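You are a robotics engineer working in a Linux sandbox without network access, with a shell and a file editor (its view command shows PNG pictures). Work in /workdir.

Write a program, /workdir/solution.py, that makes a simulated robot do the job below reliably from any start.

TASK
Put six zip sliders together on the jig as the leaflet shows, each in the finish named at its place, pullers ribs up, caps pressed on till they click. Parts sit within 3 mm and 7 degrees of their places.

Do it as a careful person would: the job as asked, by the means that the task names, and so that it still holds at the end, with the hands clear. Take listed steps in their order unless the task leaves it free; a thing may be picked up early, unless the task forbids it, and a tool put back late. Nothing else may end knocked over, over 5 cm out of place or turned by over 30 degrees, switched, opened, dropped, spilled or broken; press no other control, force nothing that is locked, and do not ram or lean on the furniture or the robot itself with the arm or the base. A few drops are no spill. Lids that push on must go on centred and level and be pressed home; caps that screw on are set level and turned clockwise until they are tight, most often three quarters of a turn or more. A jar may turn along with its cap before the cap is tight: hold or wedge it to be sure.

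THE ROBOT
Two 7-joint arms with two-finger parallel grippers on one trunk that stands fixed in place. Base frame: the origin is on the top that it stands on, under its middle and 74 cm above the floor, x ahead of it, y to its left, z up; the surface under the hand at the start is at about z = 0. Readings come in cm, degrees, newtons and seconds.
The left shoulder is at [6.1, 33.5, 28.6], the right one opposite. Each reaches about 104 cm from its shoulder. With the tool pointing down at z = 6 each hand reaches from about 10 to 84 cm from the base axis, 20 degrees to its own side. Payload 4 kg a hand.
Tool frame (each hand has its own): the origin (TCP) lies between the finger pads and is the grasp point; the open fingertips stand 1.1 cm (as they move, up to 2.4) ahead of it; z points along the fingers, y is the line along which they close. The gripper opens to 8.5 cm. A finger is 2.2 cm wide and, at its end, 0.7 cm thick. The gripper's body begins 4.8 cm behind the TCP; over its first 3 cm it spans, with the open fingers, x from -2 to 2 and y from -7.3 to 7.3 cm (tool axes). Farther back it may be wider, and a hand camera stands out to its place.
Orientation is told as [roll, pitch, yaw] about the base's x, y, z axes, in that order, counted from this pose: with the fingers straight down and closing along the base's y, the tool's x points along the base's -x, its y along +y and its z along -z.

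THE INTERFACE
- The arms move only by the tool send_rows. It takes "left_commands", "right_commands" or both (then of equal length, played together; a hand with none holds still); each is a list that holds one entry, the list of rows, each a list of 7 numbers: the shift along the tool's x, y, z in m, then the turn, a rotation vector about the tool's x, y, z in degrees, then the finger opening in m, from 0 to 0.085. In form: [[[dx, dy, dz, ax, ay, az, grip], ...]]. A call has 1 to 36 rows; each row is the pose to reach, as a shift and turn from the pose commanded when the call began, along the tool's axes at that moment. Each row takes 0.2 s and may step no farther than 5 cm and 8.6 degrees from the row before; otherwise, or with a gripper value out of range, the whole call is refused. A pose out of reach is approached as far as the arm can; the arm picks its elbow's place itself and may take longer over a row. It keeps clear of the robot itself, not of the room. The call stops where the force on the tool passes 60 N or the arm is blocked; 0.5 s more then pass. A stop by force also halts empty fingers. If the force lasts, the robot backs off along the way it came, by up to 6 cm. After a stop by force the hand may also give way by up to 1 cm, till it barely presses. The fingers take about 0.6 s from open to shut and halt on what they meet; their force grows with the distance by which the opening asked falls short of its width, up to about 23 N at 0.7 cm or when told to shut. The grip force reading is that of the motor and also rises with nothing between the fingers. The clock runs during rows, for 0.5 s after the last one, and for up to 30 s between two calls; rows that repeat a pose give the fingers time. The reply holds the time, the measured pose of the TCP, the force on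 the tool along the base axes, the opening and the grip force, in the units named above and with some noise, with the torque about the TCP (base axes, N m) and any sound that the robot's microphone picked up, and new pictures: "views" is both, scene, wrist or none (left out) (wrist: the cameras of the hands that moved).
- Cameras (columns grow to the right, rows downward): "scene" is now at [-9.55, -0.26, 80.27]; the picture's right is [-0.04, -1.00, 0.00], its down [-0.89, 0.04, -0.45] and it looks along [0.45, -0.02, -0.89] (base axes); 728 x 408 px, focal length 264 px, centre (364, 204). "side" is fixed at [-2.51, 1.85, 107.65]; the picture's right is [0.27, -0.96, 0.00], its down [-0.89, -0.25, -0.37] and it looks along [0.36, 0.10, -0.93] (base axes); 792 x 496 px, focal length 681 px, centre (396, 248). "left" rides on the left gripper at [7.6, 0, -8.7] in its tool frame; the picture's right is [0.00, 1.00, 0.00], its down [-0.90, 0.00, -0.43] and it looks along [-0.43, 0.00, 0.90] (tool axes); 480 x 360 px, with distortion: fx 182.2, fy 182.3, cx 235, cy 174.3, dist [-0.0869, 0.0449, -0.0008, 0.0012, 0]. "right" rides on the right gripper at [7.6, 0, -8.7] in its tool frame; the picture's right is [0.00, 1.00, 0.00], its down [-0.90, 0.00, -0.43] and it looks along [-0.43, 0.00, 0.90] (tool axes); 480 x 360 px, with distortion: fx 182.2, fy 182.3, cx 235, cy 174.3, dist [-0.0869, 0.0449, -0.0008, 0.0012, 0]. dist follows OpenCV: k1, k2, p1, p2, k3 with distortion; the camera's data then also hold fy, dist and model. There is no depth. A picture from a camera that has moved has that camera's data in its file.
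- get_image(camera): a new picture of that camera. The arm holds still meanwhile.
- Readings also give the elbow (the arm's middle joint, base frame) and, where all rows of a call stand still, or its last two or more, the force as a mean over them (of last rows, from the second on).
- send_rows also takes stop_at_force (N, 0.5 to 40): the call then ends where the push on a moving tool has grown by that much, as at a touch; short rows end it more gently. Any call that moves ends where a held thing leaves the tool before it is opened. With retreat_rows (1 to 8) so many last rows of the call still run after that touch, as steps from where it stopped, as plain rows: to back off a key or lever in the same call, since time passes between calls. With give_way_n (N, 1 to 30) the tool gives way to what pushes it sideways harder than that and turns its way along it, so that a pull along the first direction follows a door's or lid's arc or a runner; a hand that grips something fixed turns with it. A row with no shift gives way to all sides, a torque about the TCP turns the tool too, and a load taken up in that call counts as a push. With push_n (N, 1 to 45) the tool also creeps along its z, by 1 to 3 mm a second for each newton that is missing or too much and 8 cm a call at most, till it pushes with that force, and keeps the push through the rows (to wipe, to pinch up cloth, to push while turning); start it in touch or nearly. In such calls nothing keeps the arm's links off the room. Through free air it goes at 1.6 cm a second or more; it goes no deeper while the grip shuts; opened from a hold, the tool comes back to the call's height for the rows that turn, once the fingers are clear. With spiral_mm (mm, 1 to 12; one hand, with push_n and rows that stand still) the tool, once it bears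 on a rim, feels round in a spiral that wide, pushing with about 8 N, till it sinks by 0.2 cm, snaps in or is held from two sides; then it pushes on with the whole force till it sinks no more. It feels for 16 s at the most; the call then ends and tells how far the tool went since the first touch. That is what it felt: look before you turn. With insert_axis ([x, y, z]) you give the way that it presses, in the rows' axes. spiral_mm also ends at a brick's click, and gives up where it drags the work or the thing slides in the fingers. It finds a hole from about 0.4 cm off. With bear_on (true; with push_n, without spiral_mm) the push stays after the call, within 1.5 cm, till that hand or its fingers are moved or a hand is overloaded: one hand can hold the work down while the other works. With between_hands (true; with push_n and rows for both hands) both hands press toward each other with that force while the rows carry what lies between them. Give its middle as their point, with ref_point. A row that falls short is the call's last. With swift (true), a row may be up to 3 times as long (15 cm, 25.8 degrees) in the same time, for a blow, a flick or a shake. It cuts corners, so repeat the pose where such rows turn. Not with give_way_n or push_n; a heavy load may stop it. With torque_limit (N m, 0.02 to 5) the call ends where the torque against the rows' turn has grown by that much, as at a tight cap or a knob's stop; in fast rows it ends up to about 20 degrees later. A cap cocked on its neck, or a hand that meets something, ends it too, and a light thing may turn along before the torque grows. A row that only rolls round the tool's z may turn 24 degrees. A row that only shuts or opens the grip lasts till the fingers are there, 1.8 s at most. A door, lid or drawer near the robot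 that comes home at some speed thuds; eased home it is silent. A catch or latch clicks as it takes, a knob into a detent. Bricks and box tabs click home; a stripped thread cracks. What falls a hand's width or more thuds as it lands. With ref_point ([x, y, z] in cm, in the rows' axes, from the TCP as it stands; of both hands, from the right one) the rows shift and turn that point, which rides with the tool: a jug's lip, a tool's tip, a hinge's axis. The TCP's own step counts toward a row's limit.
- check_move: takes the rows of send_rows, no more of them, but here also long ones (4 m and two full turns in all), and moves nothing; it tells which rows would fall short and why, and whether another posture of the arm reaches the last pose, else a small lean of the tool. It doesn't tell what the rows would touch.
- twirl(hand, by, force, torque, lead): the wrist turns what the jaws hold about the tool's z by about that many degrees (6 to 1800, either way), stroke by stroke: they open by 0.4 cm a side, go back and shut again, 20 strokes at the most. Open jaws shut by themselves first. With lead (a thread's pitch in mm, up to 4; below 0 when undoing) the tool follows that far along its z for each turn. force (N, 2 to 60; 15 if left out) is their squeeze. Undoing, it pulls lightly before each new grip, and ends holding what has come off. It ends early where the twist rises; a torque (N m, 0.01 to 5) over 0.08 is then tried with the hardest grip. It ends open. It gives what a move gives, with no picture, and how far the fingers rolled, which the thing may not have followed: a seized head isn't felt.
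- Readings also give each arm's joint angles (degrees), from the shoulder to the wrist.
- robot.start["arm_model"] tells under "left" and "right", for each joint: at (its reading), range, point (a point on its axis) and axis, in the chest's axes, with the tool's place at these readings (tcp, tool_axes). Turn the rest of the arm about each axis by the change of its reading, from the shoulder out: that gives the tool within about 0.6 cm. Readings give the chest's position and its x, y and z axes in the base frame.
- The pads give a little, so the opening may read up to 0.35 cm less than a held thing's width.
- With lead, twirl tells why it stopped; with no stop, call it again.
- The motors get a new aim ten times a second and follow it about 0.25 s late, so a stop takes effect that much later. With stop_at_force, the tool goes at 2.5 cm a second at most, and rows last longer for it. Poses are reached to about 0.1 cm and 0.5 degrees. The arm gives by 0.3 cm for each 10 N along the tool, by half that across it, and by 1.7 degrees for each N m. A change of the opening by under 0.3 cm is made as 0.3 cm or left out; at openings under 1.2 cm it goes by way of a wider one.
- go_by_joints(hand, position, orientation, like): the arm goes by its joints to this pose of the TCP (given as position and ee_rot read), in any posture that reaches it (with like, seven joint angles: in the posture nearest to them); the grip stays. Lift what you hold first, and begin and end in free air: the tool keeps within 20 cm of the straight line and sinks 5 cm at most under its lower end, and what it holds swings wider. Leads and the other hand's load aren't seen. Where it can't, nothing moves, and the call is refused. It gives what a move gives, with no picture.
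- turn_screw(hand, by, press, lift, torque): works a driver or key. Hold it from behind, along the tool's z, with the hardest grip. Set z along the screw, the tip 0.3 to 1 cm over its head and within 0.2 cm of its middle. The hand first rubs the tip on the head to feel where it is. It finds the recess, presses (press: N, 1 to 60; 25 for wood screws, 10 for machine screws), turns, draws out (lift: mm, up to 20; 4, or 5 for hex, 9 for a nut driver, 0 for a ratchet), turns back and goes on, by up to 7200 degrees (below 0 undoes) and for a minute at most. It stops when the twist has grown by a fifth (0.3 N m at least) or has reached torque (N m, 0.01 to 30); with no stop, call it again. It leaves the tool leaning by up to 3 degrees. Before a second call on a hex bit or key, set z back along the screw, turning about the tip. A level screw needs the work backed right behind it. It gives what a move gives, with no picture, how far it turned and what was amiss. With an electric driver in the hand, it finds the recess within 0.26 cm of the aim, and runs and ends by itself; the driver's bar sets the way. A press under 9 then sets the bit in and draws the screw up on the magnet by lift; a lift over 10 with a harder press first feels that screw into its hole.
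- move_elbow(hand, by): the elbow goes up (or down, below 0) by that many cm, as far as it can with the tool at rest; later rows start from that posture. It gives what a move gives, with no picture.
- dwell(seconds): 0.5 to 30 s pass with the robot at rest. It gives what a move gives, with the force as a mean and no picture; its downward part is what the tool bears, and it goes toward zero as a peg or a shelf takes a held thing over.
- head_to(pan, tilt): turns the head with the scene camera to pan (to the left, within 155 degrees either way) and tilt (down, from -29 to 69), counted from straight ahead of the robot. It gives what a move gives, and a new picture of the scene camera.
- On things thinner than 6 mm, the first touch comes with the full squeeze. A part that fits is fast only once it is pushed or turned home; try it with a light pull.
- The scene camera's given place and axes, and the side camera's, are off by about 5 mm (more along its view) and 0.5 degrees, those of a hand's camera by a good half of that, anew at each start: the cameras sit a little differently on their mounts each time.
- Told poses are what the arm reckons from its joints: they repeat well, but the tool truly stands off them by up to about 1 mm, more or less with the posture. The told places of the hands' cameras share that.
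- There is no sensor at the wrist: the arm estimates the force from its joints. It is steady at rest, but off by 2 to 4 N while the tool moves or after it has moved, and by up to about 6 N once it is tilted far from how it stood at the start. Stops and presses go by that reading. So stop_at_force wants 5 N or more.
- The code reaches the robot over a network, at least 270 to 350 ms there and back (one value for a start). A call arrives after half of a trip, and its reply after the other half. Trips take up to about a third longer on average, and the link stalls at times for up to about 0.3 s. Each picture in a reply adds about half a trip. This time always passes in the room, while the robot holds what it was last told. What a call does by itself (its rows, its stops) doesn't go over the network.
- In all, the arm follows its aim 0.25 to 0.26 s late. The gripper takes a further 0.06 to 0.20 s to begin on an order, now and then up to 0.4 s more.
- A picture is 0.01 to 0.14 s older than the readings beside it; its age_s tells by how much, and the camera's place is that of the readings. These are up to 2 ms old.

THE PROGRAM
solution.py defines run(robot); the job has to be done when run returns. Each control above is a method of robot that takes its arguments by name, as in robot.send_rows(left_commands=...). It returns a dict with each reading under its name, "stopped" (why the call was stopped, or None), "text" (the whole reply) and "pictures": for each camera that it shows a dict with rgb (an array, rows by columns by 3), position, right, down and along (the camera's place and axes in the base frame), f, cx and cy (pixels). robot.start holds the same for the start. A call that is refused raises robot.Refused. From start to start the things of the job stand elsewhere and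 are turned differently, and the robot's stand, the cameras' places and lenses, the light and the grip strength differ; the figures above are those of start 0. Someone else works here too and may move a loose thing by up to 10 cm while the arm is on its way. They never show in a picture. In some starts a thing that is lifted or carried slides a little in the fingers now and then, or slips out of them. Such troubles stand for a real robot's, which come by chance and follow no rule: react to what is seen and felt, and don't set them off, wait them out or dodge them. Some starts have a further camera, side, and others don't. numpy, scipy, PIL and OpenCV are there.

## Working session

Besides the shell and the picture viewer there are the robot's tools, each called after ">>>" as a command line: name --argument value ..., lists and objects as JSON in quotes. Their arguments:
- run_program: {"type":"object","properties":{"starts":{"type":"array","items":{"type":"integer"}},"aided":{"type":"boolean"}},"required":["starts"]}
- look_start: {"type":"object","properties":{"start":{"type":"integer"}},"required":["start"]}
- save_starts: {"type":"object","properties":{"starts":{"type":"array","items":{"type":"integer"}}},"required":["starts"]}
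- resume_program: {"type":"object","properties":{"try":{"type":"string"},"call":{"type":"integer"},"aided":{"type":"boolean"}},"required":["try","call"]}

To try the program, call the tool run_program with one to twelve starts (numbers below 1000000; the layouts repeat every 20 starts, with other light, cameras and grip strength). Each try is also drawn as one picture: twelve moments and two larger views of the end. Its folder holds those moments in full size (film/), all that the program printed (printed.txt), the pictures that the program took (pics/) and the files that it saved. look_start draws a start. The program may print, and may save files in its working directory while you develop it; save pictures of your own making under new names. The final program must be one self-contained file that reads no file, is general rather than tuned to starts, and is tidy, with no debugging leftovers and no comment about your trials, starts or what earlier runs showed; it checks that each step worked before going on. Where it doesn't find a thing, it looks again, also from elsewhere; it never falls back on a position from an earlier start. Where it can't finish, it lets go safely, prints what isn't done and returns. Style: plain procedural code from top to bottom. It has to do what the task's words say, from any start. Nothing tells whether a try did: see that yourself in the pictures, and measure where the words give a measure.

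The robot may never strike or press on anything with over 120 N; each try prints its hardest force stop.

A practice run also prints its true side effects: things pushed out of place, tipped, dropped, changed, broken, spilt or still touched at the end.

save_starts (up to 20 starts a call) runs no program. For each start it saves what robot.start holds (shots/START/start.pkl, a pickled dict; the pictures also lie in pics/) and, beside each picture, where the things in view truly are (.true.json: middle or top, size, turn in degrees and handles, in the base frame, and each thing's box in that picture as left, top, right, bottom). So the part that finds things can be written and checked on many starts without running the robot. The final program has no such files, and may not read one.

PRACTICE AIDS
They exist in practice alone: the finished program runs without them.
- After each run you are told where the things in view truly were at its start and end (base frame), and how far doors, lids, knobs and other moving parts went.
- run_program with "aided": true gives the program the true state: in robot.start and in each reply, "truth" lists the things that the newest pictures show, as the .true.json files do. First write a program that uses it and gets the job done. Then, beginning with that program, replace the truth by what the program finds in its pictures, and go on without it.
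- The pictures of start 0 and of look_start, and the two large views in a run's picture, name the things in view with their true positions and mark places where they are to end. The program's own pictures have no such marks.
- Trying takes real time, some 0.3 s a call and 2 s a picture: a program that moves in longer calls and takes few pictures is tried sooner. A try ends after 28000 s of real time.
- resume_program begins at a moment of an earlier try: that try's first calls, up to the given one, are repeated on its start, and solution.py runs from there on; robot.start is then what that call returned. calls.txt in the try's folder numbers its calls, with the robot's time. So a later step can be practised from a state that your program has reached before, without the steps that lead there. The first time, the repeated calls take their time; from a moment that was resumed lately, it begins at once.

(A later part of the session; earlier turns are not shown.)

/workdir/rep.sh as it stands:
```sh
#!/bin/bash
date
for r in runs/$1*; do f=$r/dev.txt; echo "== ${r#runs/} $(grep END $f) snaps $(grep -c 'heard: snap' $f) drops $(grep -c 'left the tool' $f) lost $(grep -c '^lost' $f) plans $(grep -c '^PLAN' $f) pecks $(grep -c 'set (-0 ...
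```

>>> run_program --starts '[253,254,255,256,257,258,259,260,261,262,263,264]'

```text
start 253: the program ran to its end; ended at 1300 s after 540 calls; force stops 0; side effects: none; picture: runs/042_start253/film.png
truly, at the start (base frame, cm): gold slider body middle [34.5, 11.1, 1.7], turned -78.0 degrees; gold slider puller middle [44.5, -3.8, 1.9], turned -93.0 degrees; black slider body middle [32.3, 27.8, 0.8], turned 103.0 degrees; black slider puller middle [44.5, -24.6, 1.9], turned -92.0 degrees; silver slider body middle [47.1, 17.9, 1.7], turned -103.0 degrees; silver slider puller middle [44.5, 1.6, 1.9], turned -88.0 degrees; black slider body middle [42.0, 11.1, 1.7], turned -92.0 degrees; black slider puller middle [44.5, -8.8, 1.9], turned -89.0 degrees; silver slider body middle [23.9, 11.5, 1.7], turned -154.0 degrees; silver slider puller middle [44.5, -19.1, 1.9], turned -87.0 degrees; gold slider body middle [32.6, 16.2, 1.7], turned -166.0 degrees; gold slider puller middle [44.5, -14.1, 1.9], turned -91.0 degrees; gold slider cap middle [42.0, -34.1, 1.3], turned -83.0 degrees; black slider cap middle [28.4, -43.6, 1.3], turned -142.0 degrees; silver slider cap middle [35.6, -45.8, 0.4], turned 23.0 degrees; black slider cap middle [39.5, -37.2, 1.3], turned 19.0 degrees
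truly, at the end (base frame, cm): gold slider body middle [31.1, 2.5, 2.7], turned -90.0 degrees; gold slider puller middle [33.7, 2.5, 3.2], turned -90.0 degrees; black slider body middle [31.1, -14.3, 2.7], turned -90.0 degrees; black slider puller middle [33.7, -14.3, 3.2], turned -90.0 degrees; silver slider body middle [31.1, -19.9, 2.7], turned -90.0 degrees; silver slider puller middle [33.7, -8.7, 3.2], turned -90.0 degrees; black slider body middle [31.1, -3.1, 2.7], turned -90.0 degrees; black slider puller middle [33.7, -3.1, 3.2], turned -90.0 degrees; silver slider body middle [31.1, -8.7, 2.7], turned -90.0 degrees; silver slider puller middle [33.7, -19.9, 3.2], turned -90.0 degrees; gold slider body middle [31.1, -25.5, 2.7], turned -90.0 degrees; gold slider puller middle [33.7, -25.5, 3.2], turned -90.0 degrees; gold slider cap middle [30.8, 2.5, 3.4], turned -90.0 degrees; black slider cap middle [30.8, -14.3, 3.4], turned -89.0 degrees; silver slider cap middle [30.8, -19.9, 3.4], turned 90.0 degrees; black slider cap middle [30.8, -3.1, 3.4], turned -89.0 degrees

start 254: the program ran to its end; ended at 3635 s after 1238 calls; force stops 0; side effects: none; picture: runs/042_start254/film.png
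truly, at the start (base frame, cm): gold slider body middle [23.0, 29.2, 1.7], turned -20.0 degrees; gold slider puller middle [44.5, 11.2, 1.9], turned -93.0 degrees; black slider body middle [40.3, 41.7, 0.8], turned -91.0 degrees; black slider puller middle [44.5, -9.6, 1.9], turned -92.0 degrees; silver slider body middle [33.5, 26.9, 1.7], turned 9.0 degrees; silver slider puller middle [44.5, 16.6, 1.9], turned -88.0 degrees; black slider body middle [40.8, 30.4, 1.7], turned 133.0 degrees; black slider puller middle [44.5, 6.1, 1.9], turned -89.0 degrees; silver slider body middle [48.2, 33.5, 1.7], turned 50.0 degrees; silver slider puller middle [44.5, -4.2, 1.9], turned -87.0 degrees; gold slider body middle [28.1, 39.2, 0.8], turned -46.0 degrees; gold slider puller middle [44.5, 0.9, 1.9], turned -91.0 degrees; gold slider cap middle [43.8, -20.4, 1.3], turned 95.0 degrees; black slider cap middle [21.6, -22.8, 1.3], turned 91.0 degrees; silver slider cap middle [32.5, -26.1, 1.3], turned 82.0 degrees; black slider cap middle [29.6, -17.1, 1.3], turned 132.0 degrees
truly, at the end (base frame, cm): gold slider body middle [31.1, -10.5, 2.7], turned -90.0 degrees; gold slider puller middle [33.8, 17.5, 3.2], turned -91.0 degrees; black slider body middle [31.1, 11.9, 2.7], turned -90.0 degrees; black slider puller middle [33.7, 0.7, 3.2], turned -90.0 degrees; silver slider body middle [31.1, 6.3, 2.7], turned -90.0 degrees; silver slider puller middle [33.7, 6.3, 3.2], turned -90.0 degrees; black slider body middle [31.1, 0.7, 2.7], turned -90.0 degrees; black slider puller middle [33.7, 11.9, 3.2], turned -90.0 degrees; silver slider body middle [31.1, -4.9, 2.7], turned -90.0 degrees; silver slider puller middle [33.7, -4.9, 3.2], turned -90.0 degrees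; gold slider body middle [31.1, 17.5, 2.7], turned -90.0 degrees; gold slider puller middle [33.8, -10.5, 3.2], turned -90.0 degrees; gold slider cap middle [30.8, 17.5, 3.4], turned 90.0 degrees; black slider cap middle [30.8, 0.7, 3.4], turned -90.0 degrees; silver slider cap middle [30.8, -4.9, 3.4], turned 90.0 degrees; black slider cap middle [30.8, 11.9, 3.4], turned 90.0 degrees

start 255: the program ran to its end; ended at 1282 s after 528 calls; force stops 0; side effects: none; picture: runs/042_start255/film.png
truly, at the start (base frame, cm): gold slider body middle [47.4, 16.5, 1.7], turned 79.0 degrees; gold slider puller middle [44.5, 1.2, 1.9], turned -93.0 degrees; black slider body middle [32.4, 23.0, 1.7], turned -20.0 degrees; black slider puller middle [44.5, -19.6, 1.9], turned -92.0 degrees; silver slider body middle [50.0, 23.5, 1.7], turned -91.0 degrees; silver slider puller middle [44.5, 6.6, 1.9], turned -88.0 degrees; black slider body middle [25.3, 13.9, 1.7], turned 106.0 degrees; black slider puller middle [44.5, -3.8, 1.9], turned -89.0 degrees; silver slider body middle [19.6, 12.4, 1.3], turned 20.0 degrees; silver slider puller middle [44.5, -14.1, 1.9], turned -87.0 degrees; gold slider body middle [39.3, 31.3, 0.8], turned -176.0 degrees; gold slider puller middle [44.5, -9.1, 1.9], turned -91.0 degrees; gold slider cap middle [38.9, -31.3, 1.3], turned -133.0 degrees; black slider cap middle [20.7, -34.0, 1.0], turned -130.0 degrees; silver slider cap middle [35.9, -36.5, 1.3], turned 113.0 degrees; black slider cap middle [34.8, -30.3, 1.3], turned -44.0 degrees
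truly, at the end (base frame, cm): gold slider body middle [31.1, -20.5, 2.7], turned -90.0 degrees; gold slider puller middle [33.7, 7.5, 3.2], turned -90.0 degrees; black slider body middle [31.1, 1.9, 2.7], turned -90.0 degrees; black slider puller middle [33.7, -9.3, 3.2], turned -90.0 degrees; silver slider body middle [31.1, -3.7, 2.7], turned -90.0 degrees; silver slider puller middle [33.6, -3.7, 3.2], turned -90.0 degrees; black slider body middle [31.1, -9.3, 2.7], turned -90.0 degrees; black slider puller middle [33.7, 1.9, 3.2], turned -90.0 degrees; silver slider body middle [31.1, -14.9, 2.7], turned -90.0 degrees; silver slider puller middle [33.6, -14.9, 3.2], turned -89.0 degrees; gold slider body middle [31.1, 7.5, 2.7], turned -90.0 degrees; gold slider puller middle [33.7, -20.5, 3.2], turned -90.0 degrees; gold slider cap middle [30.8, -20.5, 3.4], turned 89.0 degrees; black slider cap middle [30.8, -9.3, 3.4], turned 90.0 degrees; silver slider cap middle [30.8, -3.7, 3.4], turned 90.0 degrees; black slider cap middle [30.8, 1.9, 3.4], turned -90.0 degrees

start 256: the program ran to its end; ended at 1530 s after 588 calls; force stops 0; side effects: none; picture: runs/042_start256/film.png
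truly, at the start (base frame, cm): gold slider body middle [46.9, 36.0, 1.7], turned 81.0 degrees; gold slider puller middle [44.5, 11.2, 1.9], turned -93.0 degrees; black slider body middle [25.7, 40.8, 0.8], turned 7.0 degrees; black slider puller middle [44.5, -9.6, 1.9], turned -92.0 degrees; silver slider body middle [26.1, 24.8, 1.7], turned -58.0 degrees; silver slider puller middle [44.5, 16.6, 1.9], turned -88.0 degrees; black slider body middle [19.6, 22.3, 1.4], turned 71.0 degrees; black slider puller middle [44.5, 6.1, 1.9], turned -89.0 degrees; silver slider body middle [43.1, 26.4, 1.7], turned 11.0 degrees; silver slider puller middle [44.5, -4.2, 1.9], turned -87.0 degrees; gold slider body middle [34.8, 34.3, 1.7], turned 80.0 degrees; gold slider puller middle [44.5, 0.9, 1.9], turned -91.0 degrees; gold slider cap middle [44.8, -21.3, 1.3], turned 111.0 degrees; black slider cap middle [26.5, -32.7, 0.4], turned 39.0 degrees; silver slider cap middle [34.9, -28.3, 1.3], turned 53.0 degrees; black slider cap middle [34.5, -19.1, 1.3], turned -79.0 degrees
truly, at the end (base frame, cm): gold slider body middle [31.0, -10.4, 2.7], turned -92.0 degrees; gold slider puller middle [33.7, 17.5, 3.2], turned -90.0 degrees; black slider body middle [31.1, 11.9, 2.7], turned -90.0 degrees; black slider puller middle [33.8, 0.7, 3.2], turned -90.0 degrees; silver slider body middle [31.1, 6.3, 2.7], turned -90.0 degrees; silver slider puller middle [33.7, 6.3, 3.2], turned -91.0 degrees; black slider body middle [31.1, 0.7, 2.7], turned -90.0 degrees; black slider puller middle [33.7, 12.0, 3.2], turned -90.0 degrees; silver slider body middle [31.1, -4.9, 2.7], turned -90.0 degrees; silver slider puller middle [33.7, -4.9, 3.2], turned -90.0 degrees; gold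 slider body middle [31.1, 17.5, 2.7], turned -90.0 degrees; gold slider puller middle [33.7, -10.5, 3.2], turned -90.0 degrees; gold slider cap middle [30.8, 17.5, 3.4], turned 90.0 degrees; black slider cap middle [30.8, 0.7, 3.4], turned 90.0 degrees; silver slider cap middle [30.8, -4.9, 3.4], turned -91.0 degrees; black slider cap middle [30.8, 11.9, 3.4], turned -90.0 degrees

start 257: the program ran to its end; ended at 1578 s after 627 calls; force stops 0; side effects: none; picture: runs/042_start257/film.png
truly, at the start (base frame, cm): gold slider body middle [47.9, 27.6, 1.4], turned 43.0 degrees; gold slider puller middle [44.5, 1.2, 1.9], turned -93.0 degrees; black slider body middle [27.5, 31.9, 0.8], turned 132.0 degrees; black slider puller middle [44.5, -19.6, 1.9], turned -92.0 degrees; silver slider body middle [19.5, 4.1, 1.3], turned -154.0 degrees; silver slider puller middle [44.5, 6.6, 1.9], turned -88.0 degrees; black slider body middle [44.6, 17.8, 1.7], turned -134.0 degrees; black slider puller middle [44.5, -3.8, 1.9], turned -89.0 degrees; silver slider body middle [21.5, 15.1, 1.7], turned -34.0 degrees; silver slider puller middle [44.5, -14.1, 1.9], turned -87.0 degrees; gold slider body middle [40.2, 32.2, 0.8], turned -68.0 degrees; gold slider puller middle [44.5, -9.1, 1.9], turned -91.0 degrees; gold slider cap middle [38.3, -29.3, 1.3], turned -173.0 degrees; black slider cap middle [23.5, -36.5, 1.3], turned 68.0 degrees; silver slider cap middle [34.5, -35.3, 1.3], turned -93.0 degrees; black slider cap middle [29.9, -26.0, 1.3], turned 102.0 degrees
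truly, at the end (base frame, cm): gold slider body middle [31.1, -20.5, 2.7], turned -90.0 degrees; gold slider puller middle [33.6, 7.5, 3.2], turned -90.0 degrees; black slider body middle [31.1, -9.3, 2.7], turned -90.0 degrees; black slider puller middle [33.6, -9.3, 3.2], turned -90.0 degrees; silver slider body middle [31.1, -14.9, 2.7], turned -90.0 degrees; silver slider puller middle [33.7, -3.7, 3.2], turned -90.0 degrees; black slider body middle [31.1, 1.9, 2.7], turned -90.0 degrees; black slider puller middle [33.6, 1.9, 3.2], turned -90.0 degrees; silver slider body middle [31.1, -3.7, 2.7], turned -90.0 degrees; silver slider puller middle [33.6, -14.9, 3.2], turned -90.0 degrees; gold slider body middle [31.0, 7.5, 2.7], turned -91.0 degrees; gold slider puller middle [33.7, -20.5, 3.2], turned -90.0 degrees; gold slider cap middle [30.8, 7.5, 3.4], turned 88.0 degrees; black slider cap middle [30.8, -9.3, 3.4], turned 90.0 degrees; silver slider cap middle [30.8, -3.7, 3.4], turned -90.0 degrees; black slider cap middle [30.8, 1.9, 3.4], turned 89.0 degrees

start 258: the program ran to its end; ended at 1503 s after 561 calls; force stops 0; side effects: none; picture: runs/042_start258/film.png
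truly, at the start (base frame, cm): gold slider body middle [43.2, 27.2, 1.7], turned 49.0 degrees; gold slider puller middle [39.5, 11.2, 1.9], turned -93.0 degrees; black slider body middle [23.2, 34.9, 1.7], turned 99.0 degrees; black slider puller middle [39.5, -9.6, 1.9], turned -92.0 degrees; silver slider body middle [41.2, 34.0, 1.7], turned -37.0 degrees; silver slider puller middle [39.5, 16.6, 1.9], turned -88.0 degrees; black slider body middle [30.9, 27.4, 1.7], turned 118.0 degrees; black slider puller middle [39.5, 6.1, 1.9], turned -89.0 degrees; silver slider body middle [17.7, 26.7, 1.7], turned -71.0 degrees; silver slider puller middle [39.5, -4.2, 1.9], turned -87.0 degrees; gold slider body middle [30.2, 37.3, 1.4], turned 109.0 degrees; gold slider puller middle [39.5, 0.9, 1.9], turned -91.0 degrees; gold slider cap middle [34.6, -21.2, 1.3], turned 65.0 degrees; black slider cap middle [17.4, -26.0, 1.3], turned 14.0 degrees; silver slider cap middle [26.7, -25.4, 1.3], turned 86.0 degrees; black slider cap middle [25.8, -16.9, 1.3], turned 112.0 degrees
truly, at the end (base frame, cm): gold slider body middle [26.1, 17.5, 2.7], turned -90.0 degrees; gold slider puller middle [28.7, 17.5, 3.2], turned -90.0 degrees; black slider body middle [26.1, 0.7, 2.7], turned -89.0 degrees; black slider puller middle [28.7, 0.7, 3.2], turned -90.0 degrees; silver slider body middle [26.1, -4.9, 2.7], turned -90.0 degrees; silver slider puller middle [28.7, 6.3, 3.2], turned -90.0 degrees; black slider body middle [26.1, 11.9, 2.7], turned -90.0 degrees; black slider puller middle [28.8, 11.9, 3.2], turned -90.0 degrees; silver slider body middle [26.1, 6.3, 2.7], turned -90.0 degrees; silver slider puller middle [28.7, -4.9, 3.2], turned -90.0 degrees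; gold slider body middle [26.1, -10.5, 2.7], turned -90.0 degrees; gold slider puller middle [28.8, -10.5, 3.2], turned -90.0 degrees; gold slider cap middle [25.8, 17.5, 3.4], turned -90.0 degrees; black slider cap middle [25.8, 0.7, 3.4], turned -90.0 degrees; silver slider cap middle [25.8, 6.3, 3.4], turned 89.0 degrees; black slider cap middle [25.8, 11.9, 3.4], turned 90.0 degrees

start 259: the program ran to its end; ended at 1377 s after 555 calls; force stops 0; side effects: none; picture: runs/042_start259/film.png
truly, at the start (base frame, cm): gold slider body middle [35.4, 18.1, 1.7], turned 58.0 degrees; gold slider puller middle [44.5, 1.2, 1.9], turned -93.0 degrees; black slider body middle [34.1, 32.7, 0.8], turned -116.0 degrees; black slider puller middle [44.5, -19.6, 1.9], turned -92.0 degrees; silver slider body middle [46.8, 16.4, 1.7], turned 151.0 degrees; silver slider puller middle [44.5, 6.6, 1.9], turned -88.0 degrees; black slider body middle [43.0, 23.6, 1.7], turned -141.0 degrees; black slider puller middle [44.5, -3.8, 1.9], turned -89.0 degrees; silver slider body middle [23.2, 27.3, 1.3], turned -88.0 degrees; silver slider puller middle [44.5, -14.1, 1.9], turned -87.0 degrees; gold slider body middle [27.4, 32.2, 0.8], turned 54.0 degrees; gold slider puller middle [44.5, -9.1, 1.9], turned -91.0 degrees; gold slider cap middle [42.0, -29.1, 1.3], turned -83.0 degrees; black slider cap middle [22.8, -44.9, 0.4], turned -132.0 degrees; silver slider cap middle [35.6, -40.1, 1.0], turned 8.0 degrees; black slider cap middle [34.5, -29.1, 1.3], turned -79.0 degrees
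truly, at the end (base frame, cm): gold slider body middle [31.1, 7.5, 2.7], turned -90.0 degrees; gold slider puller middle [33.6, 7.5, 3.2], turned -90.0 degrees; black slider body middle [31.1, -9.3, 2.7], turned -90.0 degrees; black slider puller middle [33.8, -9.3, 3.2], turned -90.0 degrees; silver slider body middle [31.1, -3.7, 2.7], turned -90.0 degrees; silver slider puller middle [33.7, -3.7, 3.2], turned -91.0 degrees; black slider body middle [31.1, 1.9, 2.7], turned -90.0 degrees; black slider puller middle [33.7, 1.9, 3.2], turned -90.0 degrees; silver slider body middle [31.1, -14.9, 2.7], turned -90.0 degrees; silver slider puller middle [33.8, -14.9, 3.2], turned -90.0 degrees; gold slider body middle [31.1, -20.5, 2.7], turned -90.0 degrees; gold slider puller middle [33.7, -20.5, 3.2], turned -90.0 degrees; gold slider cap middle [30.8, 7.5, 3.4], turned 89.0 degrees; black slider cap middle [30.8, -9.3, 3.4], turned -90.0 degrees; silver slider cap middle [30.8, -14.9, 3.4], turned 90.0 degrees; black slider cap middle [30.8, 1.9, 3.4], turned -90.0 degrees

start 260: the program ran to its end; ended at 1312 s after 525 calls; force stops 0; side effects: none; picture: runs/042_start260/film.png
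truly, at the start (base frame, cm): gold slider body middle [51.5, 31.7, 1.3], turned 59.0 degrees; gold slider puller middle [44.5, 11.2, 1.9], turned -93.0 degrees; black slider body middle [31.9, 42.3, 0.8], turned 123.0 degrees; black slider puller middle [44.5, -9.6, 1.9], turned -92.0 degrees; silver slider body middle [45.3, 35.2, 1.7], turned -96.0 degrees; silver slider puller middle [44.5, 16.6, 1.9], turned -88.0 degrees; black slider body middle [44.9, 27.1, 1.7], turned -39.0 degrees; black slider puller middle [44.5, 6.1, 1.9], turned -89.0 degrees; silver slider body middle [22.2, 34.7, 1.7], turned 118.0 degrees; silver slider puller middle [44.5, -4.2, 1.9], turned -87.0 degrees; gold slider body middle [39.6, 41.1, 0.8], turned -130.0 degrees; gold slider puller middle [44.5, 0.9, 1.9], turned -91.0 degrees; gold slider cap middle [43.6, -21.4, 1.3], turned -47.0 degrees; black slider cap middle [25.3, -28.1, 1.3], turned -160.0 degrees; silver slider cap middle [41.8, -30.6, 0.4], turned 96.0 degrees; black slider cap middle [39.8, -22.0, 1.3], turned -3.0 degrees
truly, at the end (base frame, cm): gold slider body middle [31.1, -10.5, 2.7], turned -90.0 degrees; gold slider puller middle [33.7, 17.5, 3.2], turned -89.0 degrees; black slider body middle [31.1, 0.7, 2.7], turned -90.0 degrees; black slider puller middle [33.6, 0.7, 3.2], turned -90.0 degrees; silver slider body middle [31.1, 6.3, 2.7], turned -90.0 degrees; silver slider puller middle [33.7, 6.3, 3.2], turned -90.0 degrees; black slider body middle [31.1, 11.9, 2.7], turned -90.0 degrees; black slider puller middle [33.6, 11.9, 3.2], turned -89.0 degrees; silver slider body middle [31.1, -4.9, 2.7], turned -90.0 degrees; silver slider puller middle [33.7, -4.9, 3.2], turned -90.0 degrees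; gold slider body middle [31.1, 17.5, 2.7], turned -90.0 degrees; gold slider puller middle [33.6, -10.5, 3.2], turned -89.0 degrees; gold slider cap middle [30.8, 17.5, 3.4], turned -89.0 degrees; black slider cap middle [30.8, 0.7, 3.4], turned 91.0 degrees; silver slider cap middle [30.8, -4.9, 3.4], turned 90.0 degrees; black slider cap middle [30.8, 11.9, 3.4], turned -89.0 degrees

start 261: the program ran to its end; ended at 1649 s after 614 calls; force stops 0; side effects: none; picture: runs/042_start261/film.png
truly, at the start (base frame, cm): gold slider body middle [18.6, 29.1, 1.7], turned 82.0 degrees; gold slider puller middle [39.5, 6.2, 1.9], turned -93.0 degrees; black slider body middle [29.0, 37.6, 0.8], turned -144.0 degrees; black slider puller middle [39.5, -14.6, 1.9], turned -92.0 degrees; silver slider body middle [22.3, 22.4, 1.7], turned -179.0 degrees; silver slider puller middle [39.5, 11.6, 1.9], turned -88.0 degrees; black slider body middle [38.4, 32.2, 1.5], turned 118.0 degrees; black slider puller middle [39.5, 1.1, 1.9], turned -89.0 degrees; silver slider body middle [26.6, 22.7, 1.7], turned 177.0 degrees; silver slider puller middle [39.5, -9.2, 1.9], turned -87.0 degrees; gold slider body middle [31.8, 28.5, 1.7], turned -105.0 degrees; gold slider puller middle [39.5, -4.1, 1.9], turned -91.0 degrees; gold slider cap middle [37.0, -24.1, 1.3], turned -83.0 degrees; black slider cap middle [15.0, -34.5, 0.4], turned -23.0 degrees; silver slider cap middle [30.1, -32.0, 1.3], turned 73.0 degrees; black slider cap middle [29.5, -24.1, 1.3], turned -79.0 degrees
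truly, at the end (base frame, cm): gold slider body middle [26.1, -15.5, 2.7], turned -89.0 degrees; gold slider puller middle [28.7, 12.6, 3.2], turned -90.0 degrees; black slider body middle [26.1, 6.9, 2.7], turned -90.0 degrees; black slider puller middle [28.7, -4.3, 3.2], turned -89.0 degrees; silver slider body middle [26.1, 1.3, 2.7], turned -90.0 degrees; silver slider puller middle [28.7, 1.3, 3.2], turned -90.0 degrees; black slider body middle [26.1, -4.3, 2.7], turned -89.0 degrees; black slider puller middle [28.6, 6.9, 3.2], turned -90.0 degrees; silver slider body middle [26.1, -9.9, 2.7], turned -90.0 degrees; silver slider puller middle [28.8, -9.8, 3.2], turned -90.0 degrees; gold slider body middle [26.1, 12.5, 2.7], turned -90.0 degrees; gold slider puller middle [28.8, -15.5, 3.2], turned -89.0 degrees; gold slider cap middle [25.8, -15.5, 3.4], turned 91.0 degrees; black slider cap middle [25.8, -4.3, 3.4], turned -89.0 degrees; silver slider cap middle [25.8, -9.9, 3.4], turned 90.0 degrees; black slider cap middle [25.8, 6.9, 3.4], turned -89.0 degrees

start 262: the program ran to its end; ended at 1390 s after 560 calls; force stops 0; side effects: none; picture: runs/042_start262/film.png
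truly, at the start (base frame, cm): gold slider body middle [25.2, 18.6, 1.7], turned -144.0 degrees; gold slider puller middle [44.5, 1.2, 1.9], turned -93.0 degrees; black slider body middle [35.2, 22.2, 1.7], turned 145.0 degrees; black slider puller middle [44.5, -19.6, 1.9], turned -92.0 degrees; silver slider body middle [46.0, 25.2, 1.7], turned 35.0 degrees; silver slider puller middle [44.5, 6.6, 1.9], turned -88.0 degrees; black slider body middle [46.2, 18.1, 1.7], turned 68.0 degrees; black slider puller middle [44.5, -3.9, 1.9], turned -89.0 degrees; silver slider body middle [23.2, 27.7, 0.8], turned -100.0 degrees; silver slider puller middle [44.5, -14.2, 1.9], turned -87.0 degrees; gold slider body middle [38.3, 31.9, 0.8], turned 143.0 degrees; gold slider puller middle [44.5, -9.1, 1.9], turned -91.0 degrees; gold slider cap middle [42.0, -29.1, 1.3], turned -83.0 degrees; black slider cap middle [24.1, -39.0, 1.3], turned -153.0 degrees; silver slider cap middle [37.9, -38.4, 1.3], turned -22.0 degrees; black slider cap middle [32.4, -32.2, 1.3], turned 52.0 degrees
truly, at the end (base frame, cm): gold slider body middle [31.1, 7.5, 2.7], turned -90.0 degrees; gold slider puller middle [33.7, 7.5, 3.2], turned -90.0 degrees; black slider body middle [31.1, 1.9, 2.7], turned -90.0 degrees; black slider puller middle [33.7, -9.3, 3.2], turned -90.0 degrees; silver slider body middle [31.1, -3.7, 2.7], turned -90.0 degrees; silver slider puller middle [33.7, -3.7, 3.2], turned -90.0 degrees; black slider body middle [31.1, -9.3, 2.7], turned -90.0 degrees; black slider puller middle [33.7, 1.9, 3.2], turned -89.0 degrees; silver slider body middle [31.1, -14.9, 2.7], turned -90.0 degrees; silver slider puller middle [33.8, -14.9, 3.2], turned -89.0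 degrees; gold slider body middle [31.1, -20.5, 2.7], turned -89.0 degrees; gold slider puller middle [33.7, -20.5, 3.2], turned -89.0 degrees; gold slider cap middle [30.8, 7.5, 3.4], turned -89.0 degrees; black slider cap middle [30.8, -9.3, 3.4], turned 90.0 degrees; silver slider cap middle [30.8, -3.7, 3.4], turned -90.0 degrees; black slider cap middle [30.8, 1.9, 3.4], turned -90.0 degrees

start 263: the program ran to its end; ended at 1826 s after 698 calls; force stops 0; side effects: none; picture: runs/042_start263/film.png
truly, at the start (base frame, cm): gold slider body middle [42.3, 33.6, 1.7], turned -172.0 degrees; gold slider puller middle [44.5, 11.2, 1.9], turned -93.0 degrees; black slider body middle [25.9, 41.2, 0.8], turned -98.0 degrees; black slider puller middle [44.5, -9.6, 1.9], turned -92.0 degrees; silver slider body middle [20.4, 35.4, 1.5], turned 137.0 degrees; silver slider puller middle [44.5, 16.6, 1.9], turned -88.0 degrees; black slider body middle [19.4, 13.1, 1.3], turned 69.0 degrees; black slider puller middle [44.5, 6.2, 1.9], turned -89.0 degrees; silver slider body middle [25.8, 25.1, 1.7], turned -175.0 degrees; silver slider puller middle [44.5, -4.1, 1.9], turned -87.0 degrees; gold slider body middle [37.0, 37.9, 1.3], turned -69.0 degrees; gold slider puller middle [44.5, 0.9, 1.9], turned -91.0 degrees; gold slider cap middle [42.2, -20.0, 1.3], turned 15.0 degrees; black slider cap middle [29.2, -29.1, 1.3], turned 98.0 degrees; silver slider cap middle [32.7, -22.2, 1.3], turned -57.0 degrees; black slider cap middle [34.5, -19.1, 1.3], turned -79.0 degrees
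truly, at the end (base frame, cm): gold slider body middle [31.1, 17.5, 2.7], turned -90.0 degrees; gold slider puller middle [33.7, 17.6, 3.2], turned -90.0 degrees; black slider body middle [31.1, 0.7, 2.7], turned -90.0 degrees; black slider puller middle [33.6, 0.7, 3.2], turned -90.0 degrees; silver slider body middle [31.1, -4.9, 2.7], turned -90.0 degrees; silver slider puller middle [33.7, 6.3, 3.2], turned -90.0 degrees; black slider body middle [31.1, 11.9, 2.7], turned -89.0 degrees; black slider puller middle [33.7, 11.9, 3.2], turned -90.0 degrees; silver slider body middle [31.1, 6.3, 2.7], turned -90.0 degrees; silver slider puller middle [33.8, -4.9, 3.2], turned -90.0 degrees; gold slider body middle [31.1, -10.5, 2.7], turned -90.0 degrees; gold slider puller middle [33.8, -10.5, 3.2], turned -90.0 degrees; gold slider cap middle [30.8, 17.5, 3.4], turned -90.0 degrees; black slider cap middle [30.8, 0.7, 3.4], turned 89.0 degrees; silver slider cap middle [30.8, -4.9, 3.4], turned -90.0 degrees; black slider cap middle [30.8, 11.9, 3.4], turned -89.0 degrees

start 264: the program ran to its end; ended at 1316 s after 534 calls; force stops 0; side effects: none; picture: runs/042_start264/film.png
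truly, at the start (base frame, cm): gold slider body middle [47.6, 20.4, 1.7], turned 35.0 degrees; gold slider puller middle [44.5, 1.2, 1.9], turned -93.0 degrees; black slider body middle [25.9, 23.7, 1.7], turned -9.0 degrees; black slider puller middle [44.5, -19.6, 1.9], turned -92.0 degrees; silver slider body middle [46.7, 25.1, 1.7], turned 95.0 degrees; silver slider puller middle [44.5, 6.6, 1.9], turned -88.0 degrees; black slider body middle [41.2, 19.3, 1.7], turned 12.0 degrees; black slider puller middle [44.5, -3.8, 1.9], turned -89.0 degrees; silver slider body middle [28.9, 16.4, 1.7], turned -27.0 degrees; silver slider puller middle [44.5, -14.1, 1.9], turned -87.0 degrees; gold slider body middle [36.8, 32.6, 0.8], turned -67.0 degrees; gold slider puller middle [44.5, -9.1, 1.9], turned -91.0 degrees; gold slider cap middle [45.1, -31.8, 1.3], turned -110.0 degrees; black slider cap middle [23.7, -33.6, 1.3], turned -14.0 degrees; silver slider cap middle [38.4, -35.6, 1.3], turned -145.0 degrees; black slider cap middle [34.5, -29.1, 1.3], turned -79.0 degrees
truly, at the end (base frame, cm): gold slider body middle [31.1, -20.5, 2.7], turned -91.0 degrees; gold slider puller middle [33.7, 7.5, 3.2], turned -90.0 degrees; black slider body middle [31.1, -9.2, 2.7], turned -90.0 degrees; black slider puller middle [33.6, -9.3, 3.2], turned -90.0 degrees; silver slider body middle [31.1, -14.8, 2.7], turned -90.0 degrees; silver slider puller middle [33.7, -3.6, 3.2], turned -89.0 degrees; black slider body middle [31.1, 1.9, 2.7], turned -90.0 degrees; black slider puller middle [33.7, 1.9, 3.2], turned -90.0 degrees; silver slider body middle [31.1, -3.7, 2.7], turned -89.0 degrees; silver slider puller middle [33.8, -14.9, 3.2], turned -90.0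 degrees; gold slider body middle [31.1, 7.5, 2.7], turned -90.0 degrees; gold slider puller middle [33.8, -20.5, 3.2], turned -90.0 degrees; gold slider cap middle [30.8, -20.5, 3.4], turned -91.0 degrees; black slider cap middle [30.8, -9.2, 3.4], turned 91.0 degrees; silver slider cap middle [30.8, -3.7, 3.4], turned 91.0 degrees; black slider cap middle [30.8, 1.9, 3.4], turned -90.0 degrees
```

```bash
cd /workdir && ./rep.sh 042 | cut -c1-200 | head -120; grep -n -v -e '^  check' -e '^  seat' -e '^  holder' -e '^  shut' runs/042_start254/dev.txt | grep -e PLAN -e lost -e END -e JIG | cut -c1-170
```

```text
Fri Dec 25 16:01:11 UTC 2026
== 042_start253 END t 1296.9 calls 539 pictures 177 cpu 58 MB 344 snaps 6 drops 0 lost 0 plans 28 pecks 0 nudges 6
  by joints right [-59.0, 24.8, -56.1, 104.5, 23.2, 63.2, -25.4]
== 042_start254 END t 3631.9 calls 1237 pictures 626 cpu 402 MB 458 snaps 6 drops 1 lost 4 plans 55 pecks 0 nudges 6
  by joints left [124.6, -18.9, 136.1, 107.2, 15.3, 60.1, -14.8]
  by joints left [23.6, 20.8, 56.5, 107.4, -19.9, 62.2, 20.6]
  !! call 707 right [37.97, -22.84, 4.11] aim [38.0, -22.8, 3.5] stopped in row 3 (right hand): the force on the tool changed by as muc []
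  !! call 759 right [38.18, -23.42, 4.0] aim [38.1, -23.4, 3.5] stopped in row 3 (right hand): the force on the tool changed by as muc []
  by joints right [25.6, 22.0, 60.1, 107.4, -21.3, 63.3, 22.5]
  !! call 1088 right [27.63, 3.56, 5.12] aim [27.7, 3.5, 4.5] stopped in row 3 (right hand): the force on the tool changed by as muc []
  !! call 1097 right [27.67, 3.45, 5.11] aim [27.7, 3.5, 4.5] stopped in row 3 (right hand): the force on the tool changed by as muc []
  by joints left [30.3, 25.0, 67.9, 107.5, -25.6, 64.9, 27.2]
== 042_start255 END t 1278.3 calls 527 pictures 169 cpu 82 MB 345 snaps 6 drops 0 lost 0 plans 27 pecks 0 nudges 6
  !! call 240 right [28.33, -14.96, 4.91] aim [28.3, -14.9, 4.7] stopped in row 3 (right hand): the force on the tool changed by as muc []
== 042_start256 END t 1526.6 calls 587 pictures 207 cpu 141 MB 384 snaps 6 drops 0 lost 0 plans 28 pecks 0 nudges 6
== 042_start257 END t 1573.7 calls 626 pictures 198 cpu 112 MB 342 snaps 6 drops 3 lost 3 plans 32 pecks 0 nudges 6
== 042_start258 END t 1493.4 calls 559 pictures 182 cpu 82 MB 403 snaps 6 drops 0 lost 1 plans 28 pecks 0 nudges 6
  by joints right [24.6, 21.7, 58.5, 107.4, -20.9, 62.5, 21.9]
== 042_start259 END t 1373.7 calls 554 pictures 196 cpu 84 MB 346 snaps 6 drops 0 lost 0 plans 26 pecks 0 nudges 6
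== 042_start260 END t 1304.0 calls 523 pictures 169 cpu 63 MB 403 snaps 6 drops 0 lost 1 plans 26 pecks 0 nudges 6
== 042_start261 END t 1645.0 calls 613 pictures 231 cpu 120 MB 393 snaps 6 drops 2 lost 2 plans 28 pecks 0 nudges 6
== 042_start262 END t 1382.0 calls 558 pictures 185 cpu 63 MB 403 snaps 6 drops 0 lost 1 plans 27 pecks 0 nudges 6
  by joints right [24.5, 21.4, 58.1, 107.3, -20.3, 62.7, 21.2]
== 042_start263 END t 1819.3 calls 696 pictures 283 cpu 157 MB 394 snaps 6 drops 2 lost 2 plans 32 pecks 0 nudges 6
  !! call 189 right [28.47, 11.87, 5.14] aim [28.3, 11.9, 4.6] stopped in row 3 (right hand): the force on the tool changed by as muc []
  by joints right [26.2, 22.4, 61.0, 106.9, -21.9, 63.8, 23.1]
  by joints right [25.9, 22.3, 60.4, 107.2, -21.6, 63.4, 22.6]
== 042_start264 END t 1313.0 calls 533 pictures 170 cpu 65 MB 344 snaps 6 drops 0 lost 0 plans 27 pecks 0 nudges 6
32:PLAN t375 c113 0 gold body [28.26, 39.25, 0.8] y44 t0 left w1.7 o3.3 cost 10.8 lean 10 stop [27.27, 17.41, 2.74] y-0 t0
37:PLAN t406 c125 0 gold body [27.14, 17.32, 2.71] y-0 t0 left w1.7 o3.3 cost 0.1 lean 0 FIT
45:PLAN t434 c137 0 gold puller [44.51, 11.17, 1.91] y-4 t0 left w1.7 o3.3 cost 7.8 lean 10 FIT
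53:PLAN t472 c155 0 gold cap [43.75, -20.34, 1.29] y2 t0 right w0.9 o2.5 cost 0.3 lean 0 FIT
66:PLAN t534 c183 1 black body [40.37, 41.69, 0.79] y-2 t0 left w1.7 o3.3 cost 6.3 lean 0 stop [27.24, 11.81, 2.74] y-0 t0
71:PLAN t568 c197 1 black body [27.35, 11.7, 2.69] y-0 t0 left w1.7 o3.3 cost 0.1 lean 0 FIT
79:PLAN t596 c209 2 silver body [33.49, 26.96, 1.7] y99 t0 left w1.7 o3.3 cost 7.7 lean 0 stop [27.22, 6.21, 2.74] y-0 t0
83:lost silver body [29.6, 24.3, 4.0]
123:PLAN t854 c285 2 silver body [29.7, 24.31, 1.66] y34 t0 right w1.7 o3.3 cost 7.5 lean 0 stop [27.22, 6.21, 2.74] y-0 t0
128:PLAN t889 c297 2 silver body [27.16, 6.16, 2.67] y-0 t0 right w1.7 o3.3 cost 0.4 lean 0 FIT
136:PLAN t917 c309 3 black body [40.84, 30.41, 1.68] y-137 t0 left w1.7 o3.3 cost 8.3 lean 0 stop [27.2, 0.61, 2.74] y-0 t0
144:PLAN t961 c325 3 black body [27.13, 0.6, 2.7] y0 t0 left w1.7 o3.3 cost 0.3 lean 0 FIT
152:PLAN t988 c337 4 silver body [48.3, 33.49, 1.7] y140 t0 left w1.7 o3.3 cost 8.1 lean 0 stop [27.18, -4.99, 2.74] y-0 t0
157:PLAN t1024 c350 4 silver body [27.27, -4.98, 2.7] y-1 t0 left w1.7 o3.3 cost 0.4 lean 0 FIT
165:PLAN t1052 c362 5 gold body [22.94, 29.15, 1.7] y70 t0 right w3.4 o5.0 cost 13.5 lean 0 stop [27.16, -10.59, 3.08] y-0 t0
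171:PLAN t1097 c378 5 gold body [27.26, -10.52, 2.67] y-1 t0 right w1.7 o3.3 cost 0.2 lean 0 FIT
179:PLAN t1125 c390 1 black puller [44.57, 6.18, 1.91] y1 t0 left w1.7 o3.3 cost 6.9 lean 15 FIT
187:PLAN t1167 c409 2 silver puller [44.55, 16.62, 1.9] y2 t0 left w1.7 o3.3 cost 8.8 lean 15 FIT
197:PLAN t1213 c430 3 black puller [44.59, -9.6, 1.91] y-2 t0 left w1.7 o3.3 cost 7.0 lean 15 FIT
205:PLAN t1254 c449 4 silver puller [44.56, -4.16, 1.91] y3 t0 left w1.7 o3.3 cost 8.0 lean 10 FIT
213:PLAN t1291 c467 5 gold puller [44.52, 0.84, 1.94] y-2 t0 left w1.7 o3.3 cost 7.0 lean 15 FIT
223:PLAN t1339 c488 1 black cap [29.62, -17.08, 1.3] y44 t0 right w0.9 o2.5 cost 0.2 lean 0 FIT
236:PLAN t1400 c516 2 silver cap [19.64, -11.89, 0.4] y72 t0 left w2.1 o3.2 cost 16.7 lean 0 stop [27.21, 3.41, 2.34] y-30 t0
241:PLAN t1434 c529 2 silver cap [27.18, 3.47, 2.3] y150 t0 right w0.9 o2.5 cost 1.9 lean 0 FIT
255:PLAN t1506 c564 3 black cap [21.63, -22.82, 1.3] y-179 t0 left w0.9 o2.5 cost 1.3 lean 0 FIT
316:PLAN t1964 c701 5 gold cap [37.95, -22.8, 1.31] y11 t0 right w0.9 o2.5 cost 0.1 lean 0 FIT
323:PLAN t1993 c713 5 gold cap [37.92, -22.83, 1.32] y11 t0 left w0.9 o2.5 cost 4.0 lean 0 FIT
330:PLAN t2032 c727 5 gold cap [38.11, -22.88, 1.3] y12 t0 left w0.9 o2.5 cost 6.6 lean 0 FIT
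334:PLAN t2057 c737 5 gold cap [38.19, -23.21, 1.3] y12 t0 left w0.9 o2.5 cost 9.0 lean 0 FIT
338:PLAN t2086 c748 5 gold cap [38.18, -23.19, 1.3] y9 t0 left w2.1 o3.7 cost 9.5 lean 0 stop [27.19, -2.19, 2.34] y-0 t0
339:lost gold cap [38.2, -23.2, 1.3]
341:PLAN t2114 c756 5 gold cap [38.11, -23.41, 1.3] y21 t0 right w2.1 o3.7 cost 10.2 lean 0 stop [27.19, -2.19, 2.34] y180 t0
345:PLAN t2135 c765 5 gold cap [38.1, -23.3, 1.31] y13 t0 right w2.1 o3.7 cost 10.2 lean 0 stop [27.19, -2.19, 2.34] y-0 t0
350:PLAN t2168 c778 5 gold cap [27.19, -2.03, 2.31] y-2 t0 right w0.9 o2.5 cost 0.3 lean 0 FIT
357:PLAN t2202 c790 4 silver cap [24.57, -9.59, 2.29] y89 t0 right w0.9 o2.5 cost 1.2 lean 0 FIT
364:lost silver cap [24.6, -9.6, 2.3]
441:PLAN t2687 c927 5 gold cap [27.17, -1.62, 2.31] y177 t0 right w0.9 o2.5 cost 1.8 lean 0 FIT
445:PLAN t2717 c936 5 gold cap [27.26, -1.16, 2.31] y-4 t0 right w0.9 o2.5 cost 6.3 lean 0 FIT
449:PLAN t2744 c945 5 gold cap [27.23, -0.76, 2.31] y176 t0 right w0.9 o2.5 cost 7.8 lean 0 FIT
453:PLAN t2776 c955 5 gold cap [27.29, -0.33, 2.32] y-4 t0 right w0.9 o2.5 cost 6.3 lean 0 FIT
457:PLAN t2804 c964 5 gold cap [27.31, 0.21, 2.31] y175 t0 right w0.9 o2.5 cost 7.7 lean 0 FIT
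461:PLAN t2837 c974 5 gold cap [27.41, 0.68, 2.31] y-5 t0 right w0.9 o2.5 cost 6.3 lean 0 FIT
465:PLAN t2865 c983 5 gold cap [27.42, 1.19, 2.31] y175 t0 right w0.9 o2.5 cost 7.7 lean 0 FIT
469:PLAN t2897 c993 5 gold cap [27.55, 1.72, 2.32] y-5 t0 right w0.9 o2.5 cost 6.4 lean 0 FIT
507:PLAN t3122 c1054 5 gold cap [27.51, 2.18, 2.3] y174 t0 right w0.9 o2.5 cost 7.6 lean 0 FIT
514:PLAN t3163 c1066 5 gold cap [27.65, 2.66, 2.31] y-4 t0 right w0.9 o2.5 cost 6.4 lean 0 FIT
518:PLAN t3191 c1075 5 gold cap [27.62, 3.04, 2.32] y175 t0 right w0.9 o2.5 cost 7.6 lean 0 FIT
522:PLAN t3223 c1085 5 gold cap [27.73, 3.47, 2.3] y-4 t0 right w0.9 o2.0 cost 7.0 lean 0 FIT
526:PLAN t3245 c1093 5 gold cap [27.71, 3.45, 2.3] y176 t0 right w0.9 o2.0 cost 8.4 lean 0 FIT
530:PLAN t3270 c1102 5 gold cap [27.78, 3.51, 2.31] y-3 t0 right w2.1 o2.7 cost 12.8 lean 0 stop [27.21, 3.41, 2.34] y-0 t0
535:PLAN t3296 c1114 5 gold cap [27.21, 3.45, 2.31] y-2 t0 right w0.9 o2.5 cost 11.1 lean 0 stop [27.18, -4.99, 2.34] y-0 t0
539:PLAN t3324 c1123 5 gold cap [27.2, 3.85, 2.31] y178 t0 right w2.1 o3.7 cost 13.6 lean 0 stop [27.18, -4.99, 2.34] y120 t0
544:PLAN t3353 c1135 4 silver cap [24.47, -9.63, 2.3] y90 t0 left w0.9 o2.5 cost 2.8 lean 0 FIT
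550:lost silver cap [24.5, -9.6, 2.3]
559:PLAN t3415 c1154 4 silver cap [26.31, -5.51, 2.31] y121 t180 left w2.1 o3.7 cost 56.4 lean 40 stop [27.2, 0.61, 3.14] y-90 t110
564:PLAN t3462 c1170 4 silver cap [27.29, 0.52, 2.32] y89 t90 left w2.1 o3.7 cost 28.3 lean 20 stop [27.21, 3.41, 3.01] y150 t24
567:PLAN t3483 c1175 4 silver cap [27.29, 0.54, 2.32] y90 t90 left w2.1 o3.7 cost 28.5 lean 20 stop [27.21, 3.41, 3.01] y150 t24
575:PLAN t3524 c1189 4 silver cap [27.45, 3.84, 2.3] y150 t0 right w0.9 o1.5 cost 4.3 lean 0 FIT
588:PLAN t3588 c1216 5 gold cap [27.15, -5.04, 2.3] y121 t0 right w0.9 o1.5 cost 5.9 lean 0 FIT
597:END t 3631.9 calls 1237 pictures 626 cpu 402 MB 458
```

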